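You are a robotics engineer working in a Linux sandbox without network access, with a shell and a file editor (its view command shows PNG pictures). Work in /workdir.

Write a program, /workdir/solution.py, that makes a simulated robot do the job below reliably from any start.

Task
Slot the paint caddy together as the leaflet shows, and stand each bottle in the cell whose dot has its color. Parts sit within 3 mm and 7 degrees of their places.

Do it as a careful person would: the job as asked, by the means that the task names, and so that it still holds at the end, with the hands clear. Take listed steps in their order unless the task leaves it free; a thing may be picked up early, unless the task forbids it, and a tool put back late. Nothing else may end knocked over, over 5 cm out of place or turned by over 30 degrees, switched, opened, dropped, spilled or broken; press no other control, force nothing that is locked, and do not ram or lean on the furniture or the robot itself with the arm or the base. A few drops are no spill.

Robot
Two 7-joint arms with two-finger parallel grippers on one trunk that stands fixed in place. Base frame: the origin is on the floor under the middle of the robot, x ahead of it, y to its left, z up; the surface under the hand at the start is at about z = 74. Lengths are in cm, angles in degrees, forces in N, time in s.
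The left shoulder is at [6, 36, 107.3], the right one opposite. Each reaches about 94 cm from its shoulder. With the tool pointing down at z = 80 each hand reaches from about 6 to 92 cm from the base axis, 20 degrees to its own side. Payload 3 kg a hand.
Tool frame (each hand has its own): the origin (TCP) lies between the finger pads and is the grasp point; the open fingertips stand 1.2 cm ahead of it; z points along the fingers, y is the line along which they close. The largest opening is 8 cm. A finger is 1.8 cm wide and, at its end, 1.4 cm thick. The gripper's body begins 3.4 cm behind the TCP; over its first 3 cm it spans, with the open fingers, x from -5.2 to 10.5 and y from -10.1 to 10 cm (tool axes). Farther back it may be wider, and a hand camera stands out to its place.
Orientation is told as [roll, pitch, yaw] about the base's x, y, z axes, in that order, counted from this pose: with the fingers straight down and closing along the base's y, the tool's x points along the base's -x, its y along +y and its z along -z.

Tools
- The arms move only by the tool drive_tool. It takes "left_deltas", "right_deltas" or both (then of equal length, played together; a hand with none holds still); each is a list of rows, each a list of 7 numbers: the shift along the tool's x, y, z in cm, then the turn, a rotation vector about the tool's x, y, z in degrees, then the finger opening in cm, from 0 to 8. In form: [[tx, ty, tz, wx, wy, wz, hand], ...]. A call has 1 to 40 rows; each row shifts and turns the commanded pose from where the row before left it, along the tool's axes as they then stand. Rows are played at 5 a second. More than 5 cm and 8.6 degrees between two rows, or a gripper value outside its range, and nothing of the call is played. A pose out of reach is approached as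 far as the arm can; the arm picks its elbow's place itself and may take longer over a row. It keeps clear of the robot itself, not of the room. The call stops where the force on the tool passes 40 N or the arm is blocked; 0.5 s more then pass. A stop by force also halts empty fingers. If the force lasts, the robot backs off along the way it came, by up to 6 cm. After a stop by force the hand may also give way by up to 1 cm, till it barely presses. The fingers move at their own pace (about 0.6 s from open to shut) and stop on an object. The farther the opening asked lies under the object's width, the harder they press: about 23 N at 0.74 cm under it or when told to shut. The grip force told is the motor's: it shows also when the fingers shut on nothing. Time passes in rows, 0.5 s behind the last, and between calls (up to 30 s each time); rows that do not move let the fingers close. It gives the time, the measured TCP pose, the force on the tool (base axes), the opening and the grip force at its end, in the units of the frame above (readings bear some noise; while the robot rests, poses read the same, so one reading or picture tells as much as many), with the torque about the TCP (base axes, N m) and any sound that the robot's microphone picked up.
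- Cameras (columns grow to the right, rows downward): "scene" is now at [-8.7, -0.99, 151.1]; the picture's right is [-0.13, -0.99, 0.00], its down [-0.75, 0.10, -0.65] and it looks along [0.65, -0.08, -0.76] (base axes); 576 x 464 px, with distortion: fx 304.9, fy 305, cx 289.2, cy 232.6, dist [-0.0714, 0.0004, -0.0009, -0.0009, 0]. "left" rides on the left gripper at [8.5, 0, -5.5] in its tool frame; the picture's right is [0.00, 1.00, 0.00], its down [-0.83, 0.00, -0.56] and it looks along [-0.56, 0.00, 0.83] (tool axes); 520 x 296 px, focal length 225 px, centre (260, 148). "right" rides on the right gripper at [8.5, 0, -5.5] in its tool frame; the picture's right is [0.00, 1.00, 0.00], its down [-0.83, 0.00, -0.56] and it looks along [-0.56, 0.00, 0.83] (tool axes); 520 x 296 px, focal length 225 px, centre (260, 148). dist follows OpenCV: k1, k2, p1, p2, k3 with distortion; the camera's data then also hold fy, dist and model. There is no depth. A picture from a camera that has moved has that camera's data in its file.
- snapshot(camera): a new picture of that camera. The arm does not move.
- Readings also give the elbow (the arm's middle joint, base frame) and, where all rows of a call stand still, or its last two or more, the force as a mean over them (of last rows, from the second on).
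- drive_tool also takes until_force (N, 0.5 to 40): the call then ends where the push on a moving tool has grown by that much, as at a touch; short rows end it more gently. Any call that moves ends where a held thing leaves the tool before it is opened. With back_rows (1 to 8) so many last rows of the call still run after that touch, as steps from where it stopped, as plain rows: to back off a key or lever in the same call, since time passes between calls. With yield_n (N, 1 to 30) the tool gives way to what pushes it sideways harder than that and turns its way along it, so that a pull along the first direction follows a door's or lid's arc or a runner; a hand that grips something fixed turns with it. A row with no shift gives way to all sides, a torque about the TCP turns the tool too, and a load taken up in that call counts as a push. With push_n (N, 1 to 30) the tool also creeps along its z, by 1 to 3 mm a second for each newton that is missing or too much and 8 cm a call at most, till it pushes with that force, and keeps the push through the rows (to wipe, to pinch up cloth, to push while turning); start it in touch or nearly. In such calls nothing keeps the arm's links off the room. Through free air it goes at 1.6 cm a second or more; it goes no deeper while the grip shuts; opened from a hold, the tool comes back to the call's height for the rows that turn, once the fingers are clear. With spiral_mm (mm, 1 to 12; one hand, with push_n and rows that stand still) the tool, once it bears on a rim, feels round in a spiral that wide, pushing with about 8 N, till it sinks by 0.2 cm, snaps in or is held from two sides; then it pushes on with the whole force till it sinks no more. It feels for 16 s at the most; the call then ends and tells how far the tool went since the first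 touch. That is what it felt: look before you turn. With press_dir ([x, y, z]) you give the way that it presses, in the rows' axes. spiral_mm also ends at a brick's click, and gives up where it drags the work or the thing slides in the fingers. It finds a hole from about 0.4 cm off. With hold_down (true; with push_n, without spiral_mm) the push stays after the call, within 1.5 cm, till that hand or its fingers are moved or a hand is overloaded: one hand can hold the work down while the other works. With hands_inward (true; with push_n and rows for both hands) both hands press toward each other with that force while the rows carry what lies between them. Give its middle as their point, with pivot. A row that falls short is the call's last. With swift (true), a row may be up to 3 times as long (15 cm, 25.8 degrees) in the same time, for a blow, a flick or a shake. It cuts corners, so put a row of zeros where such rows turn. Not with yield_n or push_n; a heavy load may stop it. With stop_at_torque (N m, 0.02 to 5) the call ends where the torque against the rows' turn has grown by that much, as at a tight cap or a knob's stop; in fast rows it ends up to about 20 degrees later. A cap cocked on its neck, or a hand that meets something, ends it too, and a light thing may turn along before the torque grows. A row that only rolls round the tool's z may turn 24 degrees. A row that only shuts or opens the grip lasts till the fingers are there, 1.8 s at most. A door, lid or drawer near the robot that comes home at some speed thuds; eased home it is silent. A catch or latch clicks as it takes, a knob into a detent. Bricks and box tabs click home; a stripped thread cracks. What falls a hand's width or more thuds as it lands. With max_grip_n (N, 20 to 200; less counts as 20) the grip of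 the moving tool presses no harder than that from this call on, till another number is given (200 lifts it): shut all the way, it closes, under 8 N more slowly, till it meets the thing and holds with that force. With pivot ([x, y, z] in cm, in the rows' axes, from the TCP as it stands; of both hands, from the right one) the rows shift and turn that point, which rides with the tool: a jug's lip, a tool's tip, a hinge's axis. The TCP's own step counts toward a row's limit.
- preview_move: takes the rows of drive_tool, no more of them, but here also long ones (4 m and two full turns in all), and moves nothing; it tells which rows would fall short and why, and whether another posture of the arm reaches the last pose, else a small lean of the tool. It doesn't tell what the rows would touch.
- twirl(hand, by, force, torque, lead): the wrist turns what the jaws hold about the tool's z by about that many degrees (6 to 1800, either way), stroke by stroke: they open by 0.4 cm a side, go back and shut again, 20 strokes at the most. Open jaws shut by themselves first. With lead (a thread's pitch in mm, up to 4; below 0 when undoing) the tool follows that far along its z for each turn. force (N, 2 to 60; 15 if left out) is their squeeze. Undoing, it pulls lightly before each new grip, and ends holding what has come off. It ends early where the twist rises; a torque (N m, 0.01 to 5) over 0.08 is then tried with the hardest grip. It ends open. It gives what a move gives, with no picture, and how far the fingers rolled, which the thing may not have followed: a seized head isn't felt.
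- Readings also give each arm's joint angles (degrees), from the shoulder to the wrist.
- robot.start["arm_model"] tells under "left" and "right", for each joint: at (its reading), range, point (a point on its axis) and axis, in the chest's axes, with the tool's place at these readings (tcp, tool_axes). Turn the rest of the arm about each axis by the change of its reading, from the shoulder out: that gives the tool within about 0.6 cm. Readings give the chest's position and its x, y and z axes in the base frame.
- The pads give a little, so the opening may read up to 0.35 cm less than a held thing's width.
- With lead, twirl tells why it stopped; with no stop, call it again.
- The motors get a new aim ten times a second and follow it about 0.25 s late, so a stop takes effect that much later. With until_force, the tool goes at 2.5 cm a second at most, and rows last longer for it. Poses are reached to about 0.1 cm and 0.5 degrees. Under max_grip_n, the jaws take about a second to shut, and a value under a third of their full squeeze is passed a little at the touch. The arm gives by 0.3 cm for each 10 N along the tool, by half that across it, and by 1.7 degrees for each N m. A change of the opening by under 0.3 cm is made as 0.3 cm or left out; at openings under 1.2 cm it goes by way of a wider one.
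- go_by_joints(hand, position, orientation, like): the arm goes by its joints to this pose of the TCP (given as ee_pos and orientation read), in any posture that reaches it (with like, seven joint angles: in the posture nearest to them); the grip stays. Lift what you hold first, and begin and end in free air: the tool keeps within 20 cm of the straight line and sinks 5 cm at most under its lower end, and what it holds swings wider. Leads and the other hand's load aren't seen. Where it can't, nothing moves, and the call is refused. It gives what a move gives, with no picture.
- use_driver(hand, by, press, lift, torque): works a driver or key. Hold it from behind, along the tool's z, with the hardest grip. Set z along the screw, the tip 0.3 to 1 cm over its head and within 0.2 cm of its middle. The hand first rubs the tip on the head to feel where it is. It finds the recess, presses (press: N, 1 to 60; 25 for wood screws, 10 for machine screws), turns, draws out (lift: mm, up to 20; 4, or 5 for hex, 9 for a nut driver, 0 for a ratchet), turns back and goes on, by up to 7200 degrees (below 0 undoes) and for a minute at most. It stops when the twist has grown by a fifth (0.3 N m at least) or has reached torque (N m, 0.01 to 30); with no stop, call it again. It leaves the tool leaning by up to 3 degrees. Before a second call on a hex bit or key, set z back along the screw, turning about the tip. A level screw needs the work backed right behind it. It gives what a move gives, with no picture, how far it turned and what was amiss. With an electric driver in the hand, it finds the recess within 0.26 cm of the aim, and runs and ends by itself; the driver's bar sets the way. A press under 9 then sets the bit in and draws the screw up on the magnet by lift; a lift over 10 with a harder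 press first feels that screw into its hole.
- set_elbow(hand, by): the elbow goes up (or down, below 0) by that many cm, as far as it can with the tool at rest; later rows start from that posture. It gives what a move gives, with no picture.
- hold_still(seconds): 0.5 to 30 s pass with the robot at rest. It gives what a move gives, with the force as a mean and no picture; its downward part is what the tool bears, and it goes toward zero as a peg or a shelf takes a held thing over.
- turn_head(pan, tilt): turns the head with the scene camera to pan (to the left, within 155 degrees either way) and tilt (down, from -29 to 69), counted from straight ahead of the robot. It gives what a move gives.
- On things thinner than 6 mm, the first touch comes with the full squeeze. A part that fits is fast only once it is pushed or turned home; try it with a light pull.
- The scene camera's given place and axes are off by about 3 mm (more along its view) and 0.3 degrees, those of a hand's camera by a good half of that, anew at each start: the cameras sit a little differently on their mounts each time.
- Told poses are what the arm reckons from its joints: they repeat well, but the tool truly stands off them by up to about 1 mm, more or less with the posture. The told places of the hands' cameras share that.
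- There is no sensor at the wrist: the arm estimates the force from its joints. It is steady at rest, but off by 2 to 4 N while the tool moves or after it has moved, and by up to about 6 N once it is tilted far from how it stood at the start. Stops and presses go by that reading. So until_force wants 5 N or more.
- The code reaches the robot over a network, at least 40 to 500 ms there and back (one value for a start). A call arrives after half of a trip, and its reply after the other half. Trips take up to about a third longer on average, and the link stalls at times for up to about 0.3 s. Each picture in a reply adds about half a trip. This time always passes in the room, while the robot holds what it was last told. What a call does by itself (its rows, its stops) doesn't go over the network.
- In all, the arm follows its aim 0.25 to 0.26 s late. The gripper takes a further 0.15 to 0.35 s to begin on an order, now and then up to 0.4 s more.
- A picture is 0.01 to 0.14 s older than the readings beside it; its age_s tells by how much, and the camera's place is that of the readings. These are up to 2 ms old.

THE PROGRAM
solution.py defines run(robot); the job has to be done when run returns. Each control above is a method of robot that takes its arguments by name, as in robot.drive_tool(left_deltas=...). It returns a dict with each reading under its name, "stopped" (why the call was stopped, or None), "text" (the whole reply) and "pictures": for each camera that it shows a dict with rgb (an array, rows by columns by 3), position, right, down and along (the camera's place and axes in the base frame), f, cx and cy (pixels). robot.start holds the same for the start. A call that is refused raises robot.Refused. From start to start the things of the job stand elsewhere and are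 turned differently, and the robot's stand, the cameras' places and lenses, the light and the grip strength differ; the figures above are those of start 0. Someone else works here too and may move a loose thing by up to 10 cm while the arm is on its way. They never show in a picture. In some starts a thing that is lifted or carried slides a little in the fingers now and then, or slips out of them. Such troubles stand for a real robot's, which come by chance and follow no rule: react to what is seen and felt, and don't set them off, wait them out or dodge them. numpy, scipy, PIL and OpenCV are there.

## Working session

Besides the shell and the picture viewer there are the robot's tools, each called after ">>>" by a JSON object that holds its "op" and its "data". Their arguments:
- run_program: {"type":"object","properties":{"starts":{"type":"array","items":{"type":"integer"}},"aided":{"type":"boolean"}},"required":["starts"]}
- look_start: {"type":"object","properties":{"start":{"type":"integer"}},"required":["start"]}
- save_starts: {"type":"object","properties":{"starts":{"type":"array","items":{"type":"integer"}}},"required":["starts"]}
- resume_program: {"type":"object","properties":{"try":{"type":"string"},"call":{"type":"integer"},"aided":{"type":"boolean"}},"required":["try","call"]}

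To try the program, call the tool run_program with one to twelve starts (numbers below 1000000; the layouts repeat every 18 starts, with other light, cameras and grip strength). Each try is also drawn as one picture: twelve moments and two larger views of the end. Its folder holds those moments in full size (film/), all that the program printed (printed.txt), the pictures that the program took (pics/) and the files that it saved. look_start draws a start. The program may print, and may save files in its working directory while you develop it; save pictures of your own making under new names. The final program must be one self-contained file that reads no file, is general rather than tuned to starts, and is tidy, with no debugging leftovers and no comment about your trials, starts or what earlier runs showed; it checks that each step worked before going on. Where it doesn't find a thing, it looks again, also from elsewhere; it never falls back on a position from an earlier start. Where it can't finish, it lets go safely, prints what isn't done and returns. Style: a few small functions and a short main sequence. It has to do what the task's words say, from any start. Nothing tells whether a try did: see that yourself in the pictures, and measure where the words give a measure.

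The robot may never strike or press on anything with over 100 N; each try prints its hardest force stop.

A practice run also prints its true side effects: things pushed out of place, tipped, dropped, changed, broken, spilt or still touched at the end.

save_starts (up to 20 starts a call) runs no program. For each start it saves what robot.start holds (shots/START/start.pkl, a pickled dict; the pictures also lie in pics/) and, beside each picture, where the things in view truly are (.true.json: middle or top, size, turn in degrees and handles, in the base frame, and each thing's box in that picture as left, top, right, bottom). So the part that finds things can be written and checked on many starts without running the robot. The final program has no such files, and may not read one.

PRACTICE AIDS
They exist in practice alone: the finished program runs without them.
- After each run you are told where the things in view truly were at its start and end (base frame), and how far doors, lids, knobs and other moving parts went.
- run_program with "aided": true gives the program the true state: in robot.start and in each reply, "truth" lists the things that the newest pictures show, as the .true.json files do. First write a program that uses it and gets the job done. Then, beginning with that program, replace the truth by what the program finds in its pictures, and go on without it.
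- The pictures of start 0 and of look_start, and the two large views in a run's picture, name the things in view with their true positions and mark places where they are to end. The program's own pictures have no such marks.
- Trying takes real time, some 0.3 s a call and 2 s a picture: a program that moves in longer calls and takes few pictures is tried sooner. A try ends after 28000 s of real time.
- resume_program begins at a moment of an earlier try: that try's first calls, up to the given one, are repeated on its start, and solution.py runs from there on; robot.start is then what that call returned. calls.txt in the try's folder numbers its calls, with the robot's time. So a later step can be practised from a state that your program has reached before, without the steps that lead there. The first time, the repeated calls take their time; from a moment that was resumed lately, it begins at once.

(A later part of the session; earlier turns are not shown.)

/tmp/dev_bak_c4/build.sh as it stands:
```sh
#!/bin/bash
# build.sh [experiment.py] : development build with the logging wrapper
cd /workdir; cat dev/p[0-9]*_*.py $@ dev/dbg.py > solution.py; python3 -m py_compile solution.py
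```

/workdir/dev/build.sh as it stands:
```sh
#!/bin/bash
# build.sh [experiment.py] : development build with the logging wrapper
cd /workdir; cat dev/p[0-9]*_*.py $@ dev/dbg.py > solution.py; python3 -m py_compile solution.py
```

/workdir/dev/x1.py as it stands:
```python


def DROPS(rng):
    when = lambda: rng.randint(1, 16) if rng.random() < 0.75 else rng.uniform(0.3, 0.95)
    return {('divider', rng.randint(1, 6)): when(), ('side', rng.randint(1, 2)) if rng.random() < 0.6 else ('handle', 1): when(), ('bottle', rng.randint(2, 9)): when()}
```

```bash
cd /workdir && cat dev/p8_steps.py; cat dev/dbg.py
```

```text
# ---------------------------------------------------------------- taking and setting

def lookouts(bench, hand, shape, grip):
    """Two tool poses, the handier first, above and to either side of a grip: they show a plate's faces too."""
    aside = 3 if shape is BOTTLE else 3 + shape.height / 3
    poses = [shifted(grip @ pose(Y * sign * aside), Z * 6) for sign in (1, -1)]
    poses = [shifted(T, Z * max(0, bench.relief().lift(apply(T, hand_cloud(hand.opening)), 1.6))) for T in poses]
    poses.sort(key=lambda T: hand.stretch(T) + 0.3 * norm(T[:2, 3] - bench.base[:2, 3]))
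    return [hand.within_reach(T) for T in poses]


def sight(bench, hand, thing, grip):
    """Corrects a thing's pose by looking at it from near where it will be gripped, unless it is hidden from there."""
    poses, views = lookouts(bench, hand, thing.shape, grip), []
    for T in poses if thing.fallen else [shifted(grip, Z * 6)] if thing.shape is BOTTLE else poses[:1]:
        bench.call(hand, T)
        views.append(hand.look())
    if sum(len(outline_of(view, [thing], bench.things(thing))) for view in views) < 30:
        note('  hidden')  # DEV
        return
    sure, seen = (settle if thing.fallen else refine)(thing, views, bench.things(thing))
    note('  seen', rel(inv(thing.pose) @ seen.pose), '%.2f' % sure, true_error(seen))  # DEV
    if sure < 0.25:
        bench.loose.remove(thing)
        bench.phantoms.append(thing)
        raise Trouble(f'the {thing.shape.name} is not where it was')
    thing.pose = min(alike(thing.shape, seen.pose), key=lambda T: norm(turn_of(inv(T) @ thing.pose)))


def close_on(hand, shape, where, grip):
    """Slides the open fingers over a thing at a pose and shuts them."""
    goal = where @ grip.pose
    hand.move(goal @ pose(Z * grip.sink), step=0.25 if grip.sink else 0.5, until_force=6 if grip.sink else 10)
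    if norm(hand.pose[:3, 3] - goal[:3, 3]) > 0.25 + grip.sink and (inv(goal) @ hand.pose)[2, 3] < -0.25:
        raise Trouble(f'the hand met something on its way to the {shape.name}')
    hand.grip(0)
    if not -0.4 < hand.width - grip.width < 0.25:
        raise Trouble(f'the fingers did not close on the {shape.name}')
    held = inv(grip.pose)
    hand.load = Thing(shape, shifted(held, (inv(hand.pose) @ where - held)[:3, 3] * (1, 0, 1)))
    hand.taken, hand.change = hand.load.pose, np.zeros(2)


def take(bench, thing, way):
    """Looks at a thing from close by, grips it and lifts it a little."""
    hand, grip, turn = way.hand, way.grip, inv(thing.pose) @ way.start
    note('TAKE', thing.shape.name, 'FALLEN' * bool(thing.fallen), thing.middle - bench.base[:3, 3], hand.side, 'cost %.1f' % way.cost, 'grip', rel(grip.pose @ DOWN).round(), grip.width, 'pick', np.hstack(hand.angles(way.start @ grip.pose)[:2]).round(), 'put', np.hstack(hand.angles(way.goal @ grip.pose)[:2]).round(), way.goal[2, 3].round(1))  # DEV
    hand.opening = min(grip.width + grip.slack, 8)
    sight(bench, hand, thing, way.start @ grip.pose)
    goal = thing.pose @ turn @ grip.pose
    hand.travel(shifted(goal, way_out(goal) * 3.7), bench.relief())
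    close_on(hand, thing.shape, thing.pose @ turn, grip)
    bench.loose.remove(thing)
    view, hand.origin = hand.look(), thing.pose @ turn
    spread = np.array([0.05, 0.05, 0.05, 0.3, 0.2, 0.3]) * (5 if thing.fallen else 1)
    steps = block((-0.4, 0.4), (0, 0), (-0.2, 0.2), step=0.1)
    held = scan(hand.held, [view], shifts(steps), bench.things(), 0.2 * norm(steps))[1]
    hand.load.pose = hand.taken = inv(hand.pose) @ fit([held], [view], spread, bench.things(), spans=(2, 1.5))[0]
    hand.load.seat = thing.seat
    note('  grip', rel(grip.pose @ hand.load.pose), hand.width, true_error(hand.held))  # DEV
    hand.move(shifted(hand.pose, Z * 2), step=0.5)


def track(hand, view, others, touched=False):
    """Finds how far the held thing has slid down between the pads since it was taken, or swung at a touch."""
    shape, taken = hand.load.shape, hand.pose @ hand.taken
    steps = grid(np.arange(-0.32, 1.0, 0.08), np.arange(-8, 8.1, 1) if touched else [0]).reshape(-1, 2)
    steps = steps[hand.change[0] + steps[:, 0] > -0.1]
    poses = [shifted(hand.pose @ spin(Y, swing) @ hand.taken, -Z * slide) for slide, swing in hand.change + steps]
    costs = np.abs(steps) @ ((0.2, 0.003) if touched else (0.04, 0))
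    score, thing = scan(Thing(shape, taken), [view], inv(taken) @ poses, others, costs)
    T, share = fit([thing], [view], [0.03, 0.05, 0.06, 0.3, 0.5, 0.3], others, spans=(2.5, 1.5, 1.5))
    if share > 0.2:
        hand.change = hand.change + steps[norm((poses - thing.pose).reshape(-1, 16)).argmin()]
        hand.load.pose = inv(hand.pose) @ T
    note('  track', hand.change, rel(inv(taken) @ T), '%.2f %.2f' % (score, share), true_error(hand.held))  # DEV


def observe(bench, hand, touched=False):
    view = hand.look()
    bench.follow_caddy([view], bench.loose + [hand.held])
    track(hand, view, bench.things(), touched)


def let_go(hand):
    hand.load = None
    hand.grip(min(hand.width + 0.8, 8))
    hand.move(shifted(hand.pose, way_out(hand.pose) * 4), step=1.5)


def confirm(bench, hand, seat):
    """Looks whether the plate that the hand has just left is home in its seat."""
    bench.call(hand, lookouts(bench, hand, seat.shape, shifted(hand.pose, -4 * Z))[0])
    view = hand.look()
    bench.follow_caddy([view], bench.loose + [bench.seated(seat)])
    score, thing = bench.in_seat(seat, [view])
    note('  confirm', rel(inv(bench.seated(seat).pose) @ thing.pose), '%.2f' % score)  # DEV
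    if score < 0.25 or not bench.sits(thing, seat):
        raise Trouble(f'the {seat.shape.name} is not home in its place')


def insert(bench, hand, seat, goal):
    """Brings the held thing over its seat, lines it up by sight and lowers it in."""
    shape, goal = seat.shape, inv(bench.base) @ goal
    drop = goal[2, 3] - seat.pose[2, 3]
    entry = (GROOVE if shape is DIVIDER else SIDE.height) - drop

    def aim(offset):
        return bench.base @ shifted(goal, offset) @ inv(hand.load.pose)

    bench.call(hand, aim(X * np.sign(goal[0, 3]) * (shape is BOTTLE) + Z * (entry + 2.5)))
    observe(bench, hand)
    for dither in ((0, 0, 0), (0, 0, 0), (0.12, 0, 0), (-0.12, 0, 0), (0, 0.07, 0), (0, -0.07, 0)):
        dither = np.multiply(dither, 1 if shape is DIVIDER else 2)
        hand.move(aim(Z * (entry + 0.8)), step=1)
        observe(bench, hand)
        hand.move(aim(dither + Z * (entry + 0.3)))
        touched = hand.move(aim(dither - Z * 0.3 * (drop < 0.1)), step=0.3, until_force=7)
        left = (inv(bench.base @ goal) @ hand.held.pose)[2, 3]
        note('  push', dither, touched, 'left %.2f' % left, hand.reply[hand.side + '_force'])  # DEV
        if left < (0.25 if shape is DIVIDER else 1.0):
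            let_go(hand)
            if shape is not BOTTLE:
                confirm(bench, hand, seat)
            bench.filled.append(seat)
            return
        hand.move(shifted(hand.pose, Z * (entry + 0.8 - left)), step=1)
        observe(bench, hand, touched=True)
    raise Trouble(f'the {shape.name} does not go into its place')


def set_down(bench, hand, goal):
    """Lowers the held thing till it rests at a goal, feeling for the gap if that is in a rack, and lets go."""
    thing = hand.load
    bench.call(hand, shifted(goal, Z * 3.5) @ inv(thing.pose))
    track(hand, hand.look(), bench.things())
    for aside in (0, 0.12, -0.12, 0.24, -0.24, 0.36, -0.36):
        aim = goal @ pose(Y * aside) @ inv(thing.pose)
        hand.move(shifted(aim, Z * 2.2), step=1)
        touched = hand.move(shifted(aim, Z * -0.5), step=0.3, until_force=6)
        note('  down', aside, touched, 'left %.2f' % (hand.pose[2, 3] - aim[2, 3]))  # DEV
        left = hand.pose[2, 3] - aim[2, 3]
        if left < 1.05:
            let_go(hand)
            thing.pose, thing.fallen = goal, goal[2, 3] > MAT + 2 or (thing.shape is not BOTTLE and goal[2, 2] < 0.98)
            bench.loose.append(thing)
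            return
        hand.move(shifted(hand.pose, Z * (2.3 - left)), step=1)
        if left > Rack.height + 0.3 or thing.shape is BOTTLE:
            break
    raise Trouble(f'something is in the way where the {thing.shape.name} should stand')


def pass_on(bench, first, second):
    """Hands the plate that one plan's hand holds over to the other's."""
    giver, taker, shape = first.hand, second.hand, first.hand.load.shape
    bench.call(giver, first.goal @ inv(giver.load.pose))
    sure, seen = settle(giver.held, [giver.look()], ())
    note('  PASS', rel(second.grip.pose @ DOWN).round(), rel(first.goal).round(), np.hstack(taker.angles(first.goal @ second.grip.pose)[:2]).round(), 'seen', rel(inv(giver.held.pose) @ seen.pose), '%.2f' % sure, true_error(seen))  # DEV
    where = seen.pose if sure > 0.25 else giver.held.pose
    taker.opening = second.grip.width + second.grip.slack
    away = unit(taker.pose[:3, 3] - giver.pose[:3, 3]) * (0, 1, 0)
    ready = where @ second.grip.pose @ pose(-4 * Z)
    taker.travel(shifted(ready @ pose(-6 * Z), away * 10), bench.relief())
    taker.move(ready @ pose(-6 * Z), ready, step=2.5)
    close_on(taker, shape, where, second.grip)
    taker.origin, giver.load = second.goal, None
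    giver.grip(min(giver.width + first.grip.slack, 8))
    giver.move(giver.pose @ pose(-10 * Z), shifted(giver.pose @ pose(-10 * Z), -away * 10), step=2.5)


def carry(bench, thing, way, onward=None, seat=None):
    """Carries out a plan, into a seat or on by the other hand, unless a bottle has to be set aside first."""
    for bottle in in_the_way(bench, thing, way)[:1]:
        thing, onward, seat = bottle, None, None
        way = plan(bench, bottle, top_grips(BOTTLE), resting_goals(bench, bottle))
    last = onward or way
    try:
        take(bench, thing, way)
        if onward:
            pass_on(bench, way, onward)
        if seat:
            insert(bench, last.hand, seat, last.goal)
        else:
            set_down(bench, last.hand, last.goal)
    except Trouble:
        way.hand.failed += [T @ way.grip.pose for T in (way.start, way.goal)]
        raise


def plan_righting(bench, thing):
    """The plans, for one hand or two, that bring a fallen thing back on its feet."""
    if thing.shape is not BOTTLE or thing.pose[2, 2] > 0.3:
        with suppress(NoWay):
            return [plan(bench, thing, tight_grips(thing.shape), resting_goals(bench, thing))]
    return [plan_standing(bench, thing)] if thing.shape is BOTTLE else plan_passing(bench, thing)


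def put_right(bench, thing):
    carry(bench, thing, *plan_righting(bench, thing))


def clear_round(bench, thing):
    """Moves the standing plate or bottle that is nearest to a fallen thing away from it."""
    def distance(other):
        return norm((other.cloud - thing.middle)[:, :2]).min()

    seats = {bench.seated(seat): seat for seat in bench.filled if seat.shape is DIVIDER and not bench.locked(seat)}
    standing = [other for other in bench.loose if other.pose[2, 2] > 0.97 and other is not thing] + list(seats)
    for other in sorted((other for other in standing if distance(other) < 9), key=distance):
        places = {T.tobytes(): (cost, T, None) for cost, T in resting_goals(bench, other)}
        if other.shape is DIVIDER:
            places |= {T.tobytes(): (cost, T, seat) for seat in bench.open_seats(DIVIDER) for cost, T in seat_goals(bench, seat)}
        goals = [(cost, T) for cost, T, _ in places.values() if distance(Thing(other.shape, T)) > 9.5]
        if other in seats:
            bench.filled.remove(seats[other])
            bench.loose.append(other)
        try:
            way = plan(bench, other, tight_grips(other.shape), goals)
        except NoWay:
            if other in seats:
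                bench.filled.append(seats[other])
                bench.loose.remove(other)
            continue
        note('CLEAR')  # DEV
        return carry(bench, other, way, seat=places[way.goal.tobytes()][2])
    raise NoWay(f'nothing round the {thing.shape.name} can be moved')


def drag(bench, thing):
    """Presses the shut fingers on a fallen thing and draws it into the open."""
    way = plan_drag(bench, thing)
    hand, by = way.hand, (way.goal - way.start)[:3, 3]
    note('DRAG', thing.shape.name, thing.middle - bench.base[:3, 3], 'by', by, hand.side, np.hstack(hand.angles(way.start)[:2]).round())  # DEV
    hand.opening = 0
    bench.call(hand, shifted(way.start, Z * 2))
    if not hand.move(shifted(way.start, Z * -1), step=0.3, until_force=5):
        raise Trouble(f'the {thing.shape.name} is not where it was')
    count, axes = int(norm(by) / 0.5), hand.pose[:3, :3]
    hand.drive([np.r_[by @ axes / count, 0, 0, 0]] * count, push_n=8, press_dir=(-Z @ axes).tolist())
    note('  dragged', hand.measured[:3, 3] - way.goal[:3, 3], hand.reply[hand.side + '_force'], hand.reply['stopped'])  # DEV
    hand.pose = hand.measured
    hand.move(shifted(hand.pose, Z * 4))
    hand.opening = 8


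def advance(bench):
    """Does the next piece of the job that can be done; what has fallen comes first."""
    fallen = sorted((thing for thing in bench.loose if thing.fallen), key=lambda thing: (thing.pose[2, 2] > 0.99, -thing.middle[2]))
    for remedy, thing in itertools.product((put_right, clear_round, drag), fallen):
        with suppress(NoWay):
            remedy(bench, thing)
            bench.known = False
            return
    seat = bench.open_seats()[0]
    due = [thing for thing in bench.loose if thing.shape is seat.shape and (thing.shape is not BOTTLE or thing.seat)]
    due.sort(key=lambda thing: (not thing.upright, norm((thing.middle - bench.base[:3, 3]) * (0.5, 1, 0))))
    for thing in due:
        with suppress(NoWay):
            if not thing.upright:
                return put_right(bench, thing)
            way = plan(bench, thing, top_grips(thing.shape), seat_goals(bench, thing.seat or seat))
            return carry(bench, thing, way, seat=thing.seat or seat)
    for thing in due:
        thing.fallen = True
    raise NoWay(f'no {seat.shape.name} can be {"reached" if due else "found"}')


def clear_hands(bench):
    """Puts back what a hand still holds, or else lowers it till it rests, and draws both hands away."""
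    for hand in sorted(bench.hands, key=lambda hand: hand.load is not None):
        with suppress(Trouble):
            if hand.load:
                set_down(bench, hand, hand.origin)
        with suppress(Trouble):
            if hand.load:
                hand.move(shifted(hand.pose, Z * (TABLE - hand.held.cloud[:, 2].min())), step=0.3, until_force=6)
        with suppress(Trouble):
            let_go(hand)
        hand.opening = 8


def run(robot):
    bench, troubles = Bench(robot), []
    for _ in range(60):
        try:
            if not bench.known or not bench.open_seats():
                bench.survey()
            if not bench.open_seats():
                break
            advance(bench)
        except Trouble as trouble:
            note('TROUBLE', trouble)  # DEV
            troubles.append(str(trouble))
            clear_hands(bench)
            bench.known = False
            if len(troubles) > 11 or troubles[-3:] == [str(trouble)] * 3 and isinstance(trouble, NoWay):
                break
    for hand in bench.hands:
        with suppress(Trouble):
            bench.park(hand)
    note('OPEN', len(bench.open_seats()))  # DEV
    if bench.open_seats():
        print('Not done: still to go into the caddy are', dict(Counter(seat.shape.name for seat in bench.open_seats())))
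        print('The last troubles:', '; '.join(troubles[-3:]))
    else:
        print('The caddy is built, and each bottle stands in the cell of its colour.')


# ---- development wrapper
import pickle, time, traceback, random
np.set_printoptions(precision=2, suppress=True, linewidth=200)
MAXCALLS, MAXWALL = 1700, 2100
_LOG, _DUMPS, _T0, _NOW = [], [], time.time(), {}
DROPS = globals().get('DROPS', lambda rng: {})
def note(*a):
    with open('notes.txt', 'a') as f: print('[%d %.0f]' % (_NOW.get('n', 0), _NOW.get('time', 0)), *a, file=f)
def rel(T): return np.r_[T[:3, 3], turn_of(T)]
def true_error(thing):
    ts = [t for t in _NOW.get('truth') or [] if thing.shape.name in t['name']]
    if not ts: return ''
    t = min(ts, key=lambda t: norm(np.array(t['centre']) - thing.middle))
    d = thing.middle - t['centre']
    return 'err %s tilt %s' % (d, t['tilt']) if norm(d) < 3 else ''
def dump(b, views, earlier):
    th = lambda t: (t.shape.name, t.pose, t.fallen, t.seat and b.seats.index(t.seat))
    _DUMPS.append(dict(n=_NOW['n'], views=[v.n for v in views], earlier=[v and v.n for v in earlier], base=b.base, home=b.home, dots=b.dots, area=b.area,
                       loose=[th(t) for t in b.loose], filled=[b.seats.index(s) for s in b.filled], racks=[(r.shape.plate.name, r.pose) for r in b.racks],
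                       mounts={h.side: h.mount for h in b.hands}, start={k: v for k, v in _NOW['start'].items() if k != 'pictures'}))
_look = Hand.look
def _look2(self):
    v = _look(self); v.n = _NOW['n']; return v
Hand.look = _look2
_travel = Hand.travel
def _travel2(self, goal, relief):
    if self.load:
        k = self.load.shape.name; _NOW[k] = _NOW.get(k, 0) + 1
        _NOW['drop'] = _NOW['drops'].get((k, _NOW[k]))
    _travel(self, goal, relief)
Hand.travel = _travel2
class Spy:
    def __init__(s, robot):
        s.r, s.start, s.Refused = robot, robot.start, robot.Refused
        _NOW.update(robot.start); _NOW['n'] = 0; _NOW['start'] = robot.start
        _NOW['drops'] = DROPS(random.Random(int(robot.start['pictures']['scene']['rgb'].sum())))
        if _NOW['drops']: note('drops', _NOW['drops'])
    def __getattr__(s, name):
        def call(**kw):
            if _NOW['n'] > MAXCALLS or time.time() - _T0 > MAXWALL: raise SystemExit('DEV cap')
            drop = _NOW.pop('drop', None) if name == 'drive_tool' else None
            if drop is not None:
                key = [k for k in kw if 'deltas' in k][0]; rows = kw[key]; j = min(int(drop * (len(rows) - 2)) if drop < 1 else min(drop, len(rows) - 2), 32)
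                rows = (rows + [[0.] * 7] * 6)[:j + 6]; w = min(_NOW[key[:-6] + 'width'] + 1.0, 8.)
                kw[key] = [r[:6] + [w if j <= i < j + 3 else 0.] for i, r in enumerate(rows)]
            r = getattr(s.r, name)(**kw)
            _NOW['n'] += 1
            if drop is not None:
                r = dict(r); r['stopped'] = 'forced'; r[key[:-6] + 'width'] = 0.0; note('FORCED DROP', drop, r[key[:-6] + 'ee_pos'])
            if name == 'snapshot':
                p = dict(r['pictures'][kw['camera']]); p['rgb'] = cv2.imencode('.png', p['rgb'])[1]
                _LOG.append((_NOW['n'], kw['camera'], p, {k: v for k, v in _NOW.items() if k.startswith(('left', 'right', 'time'))}, r.get('truth')))
                if r.get('truth') is not None: _NOW['truth'] = r['truth']
            else:
                _NOW.update({k: v for k, v in r.items() if k != 'truth'})
                if name != 'preview_move':
                    side = 'left' if 'left_deltas' in kw or kw.get('hand') == 'left' else 'right'
                    extra = [l for l in r['text'].split('\n') if not l.startswith(('left_', 'right_', 'time', 'chest', 'head pan', 'left joints allow', 'right joints allow'))]
                    with open('moves.txt', 'a') as f: print(_NOW['n'], r['time'], name[:5], side[0], r[side + '_ee_pos'], r[side + '_orientation'], 'F', r[side + '_force'], 'w', r[side + '_width'], r[side + '_gripper_force'], 'E', np.round(r[side + '_elbow']).astype(int), 'q', *np.round(r[side + '_joint angles']).astype(int), {k: v for k, v in kw.items() if 'deltas' not in k} or '', ' '.join(extra)[:260], file=f)
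            return r
        return call
_run = run
def run(robot):
    try:
        _run(Spy(robot))
    except BaseException:
        note(traceback.format_exc()[-900:])
    finally:
        pickle.dump(_LOG, open('log.pkl', 'wb')); pickle.dump(_DUMPS, open('dumps.pkl', 'wb')); note('wall', round(time.time() - _T0), 'cpu', round(time.process_time()))
```

```bash
cd /workdir && bash dev/build.sh dev/x1.py && sed -n '/side/,$p' runs/021_start104/notes.txt | grep -v -E "caddy|track|accept|loose|paints" | cut -c1-230 | sed -n 1,110p
```

```text
[0 0] drops {('divider', 4): 2, ('side', 1): 13, ('bottle', 7): 2}
[4 4] base [59.49 10.1  76.4   0.    0.    0.03] 0.8272008639125459
[20 35] mount [-0.08  0.    0.42 -0.07  0.07  0.06] 1.3518206 base [59.45  9.96 76.3  -0.    0.    0.23] 0.9687153223295807
[33 63]   unwind left [-33.1, -3.2, 38.9, 120.1, 2.5, 62.5, 4.4]
[34 65]   unwound [-7.0, -3.0, 13.3, 120.6, 0.8, 62.2, 5.7] [ 0.05  0.02 -0.05  0.   -0.1   0.1 ]
[36 67] mount [ 0.   -0.03 -0.18 -0.   -0.05 -0.04] 1.1216092 base [59.46 10.   76.3  -0.    0.    0.13] 0.9596522621371547
[66 116] seats 
[66 116] TAKE bottle  [ -2.96 -22.01   3.52] right cost 7.5 grip [ 0.  0.  9.  0. -0.  0.] 2.5 pick [-0. -0.  0. 30.] put [ 0. -0.  0. 60.] 74.9
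[68 142]   seen [-0.17 -0.08  0.22  0.    0.   -0.  ] 0.54 
[72 147]   grip [-0.   -0.01 -0.08  0.07 -0.03 -0.  ] 2.46 
[77 157]   down 0 True left 0.11
[79 160] TAKE divider  [-7.69 18.53  1.41] left cost 3.3 grip [ 0.  0.  5.  0. -0.  0.] 0.6 pick [-0.  0.  0.  0.] put [-0.  0.  0.  0.] 75.5
[84 170]   seen [ 0.    0.04  0.03 -0.   -0.   -0.24] 0.61 err [0.06 0.02 0.06] tilt 0
[88 176]   grip [ 0.09 -0.01 -0.13  0.05 -0.09 -0.  ] 0.55 err [0.11 0.02 0.03] tilt 0
[96 192]   push [0 0 0] True left 0.00 [2.3, 0.4, 0.8]
[101 198]   confirm [ 0.  0.  0. -0. -0. -0.] 0.67
[101 198] TAKE divider  [ 7.29 18.54  1.44] left cost 3.6 grip [ 0.  0.  5.  0. -0.  0.] 0.6 pick [ 0. -0.  0. -0.] put [-0.  0.  0.  0.] 75.5
[103 202]   seen [ 0.01 -0.   -0.01 -0.   -0.    0.14] 0.50 err [0.06 0.02 0.06] tilt 0
[107 208]   grip [-0.03 -0.01 -0.03  0.08 -0.13  0.18] 0.55 err [ 0.07 -0.02  0.07] tilt 0
[114 222]   push [0 0 0] True left -0.03 [2.3, 0.7, -0.1]
[118 227]   confirm [ 0.  0.  0.  0. -0. -0.] 0.67
[118 227] TAKE divider  [-7.7  23.01  1.41] left cost 3.1 grip [ 0.  0.  5.  0. -0.  0.] 0.6 pick [-0. -0.  0.  0.] put [-0. -0.  0.  0.] 75.6
[120 231]   seen [ 0.04  0.06 -0.01 -0.   -0.   -0.24] 0.59 err [0.08 0.04 0.04] tilt 0
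[124 237]   grip [-0.01 -0.   -0.02  0.15 -0.07  0.08] 0.57 err [0.08 0.03 0.07] tilt 0
[131 251]   push [0 0 0] True left -0.01 [0.8, 0.1, 0.5]
[135 256]   confirm [ 0.  0.  0. -0.  0. -0.] 0.63
[135 256] TAKE divider  [ 7.27 23.05  1.37] left cost 3.4 grip [ 0.  0.  5.  0. -0.  0.] 0.6 pick [-0. -0.  0. -0.] put [-0.  0.  0.  0.] 75.6
[137 260]   seen [ 0.05 -0.   -0.04 -0.   -0.    0.06] 0.54 err [0.08 0.01 0.01] tilt 0
[141 265]   grip [ 0.   -0.02  0.01 -0.07 -0.11  0.12] 0.57 err [ 0.11 -0.    0.07] tilt 0
[143 267] FORCED DROP 2 [64.85, 27.71, 83.52]
[143 269] TROUBLE the divider slipped out of the fingers
[178 328]   found divider 0.61 [ 6.86 18.94  0.26] [-0.   -1.   -0.03] [-0.01 -0.03  1.  ] err [0.05 0.04 0.05] tilt 90
[178 328] seats 0.62 0.64 0.62
[178 328] TAKE divider FALLEN [ 6.9  19.12  0.35] left cost 4.5 grip [  2.   1.   3. -90.  -0.   0.] 5.6 pick [ 2. -0.  0. -0.] put [-39.  22.   0. -18.] 81.0
[183 357]   seen [ 0.02 -0.01  0.   -1.37  0.28 -0.38] 0.69 err [0.08 0.04 0.11] tilt 90
[187 366]   grip [-0.01  0.38  0.02  0.18 -0.08 -0.25] 5.48 err [0.06 0.03 0.11] tilt 90
[190 374]   PASS [  -5.    0.    5.   19.   -0. -179.] [ 52.  24.  81.  47.  -1. -24.] [ 39. -22.   0. 150.] seen [ 0.01 -0.01  0.   -0.07 -0.    0.09] 0.65 err [0.02 0.   0.05] tilt 46
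[208 413]   down 0 False left -0.50
[221 438]   unwind left [-49.0, -4.7, 54.6, 120.2, 4.1, 62.9, 3.7]
[222 441]   unwound [-3.7, -2.9, 10.0, 120.6, 0.7, 62.2, 6.1] [ 0.05 -0.02 -0.02  0.1  -0.1  -0.2 ]
[248 486] seats 0.61 0.60 0.60
[248 486] TAKE divider  [-7.5  18.53  1.44] left cost 2.8 grip [  0.   0.   5.   0. -12.   0.] 0.6 pick [  0. -12.   0.   0.] put [  0. -12.   0.   0.] 75.5
[251 497]   seen [ 0.    0.02  0.01 -0.   -0.   -0.2 ] 0.59 err [ 0.07 -0.02  0.05] tilt 0
[255 502]   grip [-0.01 -0.02 -0.03 -0.07  0.16  0.16] 0.57 err [0.05 0.01 0.1 ] tilt 0
[262 515]   push [0 0 0] True left 0.01 [1.2, -0.4, 1.2]
[267 521]   confirm [ 0.  0. -0.  0. -0.  0.] 0.61
[267 521] TAKE divider  [-7.72 27.55  1.35] left cost 3.1 grip [ 0.  0.  5.  0. -0.  0.] 0.6 pick [-0.  0.  0.  0.] put [-0. -0.  0.  0.] 75.6
[270 526]   seen [-0.01  0.04  0.04 -0.   -0.   -0.21] 0.59 err [0.05 0.04 0.07] tilt 0
[274 531]   grip [ 0.01 -0.02 -0.07 -0.08 -0.    0.14] 0.55 err [0.11 0.07 0.03] tilt 0
[282 546]   push [0 0 0] True left -0.03 [1.8, 1.5, 1.4]
[287 552]   confirm [0. 0. 0. 0. 0. 0.] 0.61
[287 552] TAKE divider  [ 7.25 27.61  1.4 ] left cost 3.2 grip [ 0.  0.  5.  0. -0.  0.] 0.6 pick [ 0. -0.  0. -0.] put [ 0. -0.  0.  0.] 75.6
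[290 556]   seen [ 0.02 -0.04  0.02 -0.    0.    0.27] 0.56 err [0.06 0.03 0.07] tilt 0
[295 562]   grip [ 0.03 -0.   -0.    0.1   0.01  0.1 ] 0.57 err [0.08 0.05 0.06] tilt 0
[303 576]   push [0 0 0] True left -0.05 [1.2, 0.2, 2.1]
[308 582]   confirm [ 0.  0.  0. -0.  0.  0.] 0.61
[308 582] TAKE side  [ 0.53 32.05  1.02] left cost 4.6 grip [-9.  0.  4.  0. -0.  0.] 0.6 pick [-0.  0.  0.  0.] put [  0.  -0.   0. -90.] 76.4
[311 587]   seen [ 0.    0.03  0.02 -0.   -0.    0.09] 0.56 err [0.06 0.04 0.1 ] tilt 0
[315 592]   grip [ 0.1   0.01 -0.2   0.02 -0.01  0.12] 0.55 err [ 0.22  0.02 -0.09] tilt 0
[317 595] FORCED DROP 13 [55.58, 33.7, 89.68]
[317 599] TROUBLE the side slipped out of the fingers
[352 657]   found side 0.72 [ 2.14 18.41  0.2 ] [-0.47 -0.88 -0.04] [-0.02 -0.03  1.  ] err [ 0.03  0.01 -0.  ] tilt 90
[352 657] seats 0.61 0.61 0.57 0.57 0.57 0.59
[352 657] CLEAR
[352 657] TAKE divider  [-0.06 11.    2.  ] left cost 3.4 grip [ 0.  0.  5.  0. -0.  0.] 0.6 pick [-0.  0.  0.  0.] put [ 0. -0.  0.  0.] 74.9
[355 682]   seen [ 0.    0.02  0.01 -0.   -0.   -0.07] 0.55 err [0.06 0.04 0.04] tilt 0
[360 688]   grip [ 0.02 -0.02 -0.   -0.08  0.04  0.07] 0.57 err [0.07 0.01 0.06] tilt 0
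[365 701]   down 0 True left 0.05
[397 754] seats 0.63 0.63 0.61 0.57 0.56
[397 754] DRAG side [ 2.19 18.58  0.31] by [-17.85  -2.35   0.  ] left [ -0.  -0.   0. -60.]
[402 778]   dragged [-0.05  0.1  -1.  ] [2.8, -1.3, 1.3] None
[434 830]   found side 0.71 [-9.39 20.44  0.25] [ 0.03 -1.   -0.03] [-0.   -0.03  1.  ] err [ 0.1  -0.06  0.05] tilt 90
[434 830] seats 0.61 0.61 0.58 0.55 0.57
[434 830] TAKE side FALLEN [-9.29 20.66  0.35] right cost 4.0 grip [ -9.   0.   2. -90.  -0.   0.] 4.8 pick [ 2. -0.  0.  2.] put [ 39. -22.   0. 138.] 85.3
[439 861]   seen [-0.08 -0.01 -0.03 -1.6   0.04  0.02] 0.66 err [ 0.02 -0.04  0.11] tilt 90
[443 867]   grip [ 0.   -0.1   0.02 -0.38  0.    0.17] 4.73 err [0.03 0.01 0.1 ] tilt 90
[449 886]   PASS [   0.    0.    4.  -19.    0. -179.] [ 45.  35.  85.  30.  53. 135.] [-39.  22.   0. -30.] seen [ 0.06  0.01  0.   -0.16  0.2   0.41] 0.65 err [-0.02 -0.11  0.08] tilt 47
[465 923]   down 0 True left -0.04
[481 953]   unwind right [-107.3, 7.8, 115.7, 121.1, -7.6, 62.4, 12.4]
[482 957]   unwound [-4.3, -2.8, 10.7, 120.4, 0.4, 62.5, 6.3] [ 0.02  0.02 -0.05  0.2   0.1   0.1 ]
[499 983] seats 0.63 0.63 0.60 0.56 0.58
[499 983] TAKE divider  [-7.72 27.56  1.45] left cost 2.9 grip [ 0.  0.  5.  0. -0.  0.] 0.6 pick [-0.  0.  0.  0.] put [ 0. -0.  0.  0.] 75.5
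[502 993]   seen [ 0.05  0.03 -0.01 -0.   -0.   -0.27] 0.57 err [0.1  0.07 0.04] tilt 0
[506 999]   grip [ 0.01 -0.03 -0.12 -0.16 -0.04  0.11] 0.55 err [0.15 0.03 0.04] tilt 0
[513 1012]   push [0 0 0] True left -0.01 [1.2, -0.6, 1.4]
[517 1017]   confirm [ 0.  0.  0. -0. -0.  0.] 0.58
[517 1017] TAKE side  [ 0.64 32.09  0.98] left cost 6.8 grip [ -9.   0.   4.   0. -12.   0.] 0.6 pick [  0. -12.   0.   1.] put [-12.  -0.   0. -89.] 76.4
[519 1021]   seen [-0.04 -0.05 -0.02  0.    0.   -0.05] 0.62 err [0.02 0.07 0.05] tilt 0
[523 1027]   grip [ 0.24 -0.01 -0.1   0.03  0.02  0.08] 0.55 err [0.22 0.06 0.03] tilt 0
[531 1050]   push [0 0 0] True left 1.57 [2.0, 1.4, 0.1]
[537 1059]   push [0 0 0] True left 1.60 [3.2, 0.1, -0.3]
[543 1067]   push [0.24 0.   0.  ] True left 2.94 [1.1, -1.1, 1.3]
[549 1074]   push [-0.24  0.    0.  ] True left 3.29 [1.8, 1.7, -0.1]
[555 1082]   push [0.   0.14 0.  ] True left 2.32 [0.9, 0.5, 1.2]
[561 1091]   push [ 0.   -0.14  0.  ] True left 1.94 [1.2, 2.5, 2.4]
[563 1093] TROUBLE the side does not go into its place
[572 1116]   down 0 True left 0.10
[606 1172] seats 0.61 0.62 0.57 ![ 0.  0.  0.  6. -0.  0.]0.53 0.41 ![ 0.   -0.    0.6   0.   -5.83  0.  ]0.06
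[606 1172]   found divider 0.58 [-0.26 12.78  0.34] [-0.05  1.   -0.03] [-0.01  0.03  1.  ] err [ 0.03 -0.02  0.13] tilt 90
[606 1172] TAKE divider FALLEN [-0.13 13.    0.43] left cost 7.6 grip [  2.   1.   3.   0. 120. 134.] 5.6 pick [-8. -1.  0.  3.] put [ -37.  -21.    0. -114.] 84.1
[611 1200]   seen [ 0.01 -0.08  0.01 -0.87 -0.03  0.37] 0.56 err [ 0.02 -0.01  0.1 ] tilt 90
[615 1208]   grip [-0.02  0.26  0.01 -0.65 -0.21  0.02] 5.48 err [0.01 0.07 0.1 ] tilt 90
[622 1228]   PASS [ -5.   0.   5.   0. -36.   0.] [57. 23. 84. 31. 43. 44.] [37. 21. -0. 34.] seen [ 0.   -0.01 -0.01 -0.2  -0.01 -0.01] 0.70 err [0.03 0.09 0.02] tilt 51
[639 1268]   down 0 True left 0.12
[647 1288]   unwind left [-55.1, -5.8, 60.3, 120.3, 5.3, 62.9, 2.8]
[648 1290]   unwound [-4.4, -3.0, 10.6, 120.8, 0.7, 61.8, 6.1] [ 0.    0.01  0.03  0.1  -0.3  -0.2 ]
[675 1336] seats 0.61 0.60 0.58 0.41
[675 1336] TAKE divider FALLEN [-0.03  1.95  2.1 ] left cost 10.1 grip [ 0.  0.  5.  0. -0.  0.] 0.6 pick [ 9.  0. -0.  1.] put [-0. -0.  0. -0.] 74.9
[681 1352]   seen [-0.01 -0.13 -0.03 -1.24 -0.05 -0.3 ] 0.71 err [ 0.1  -0.01  0.05] tilt 8
[686 1359]   grip [-0.12  0.03  0.06  0.56  0.38  0.29] 0.57 err [ 0.07 -0.02  0.09] tilt 8
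```

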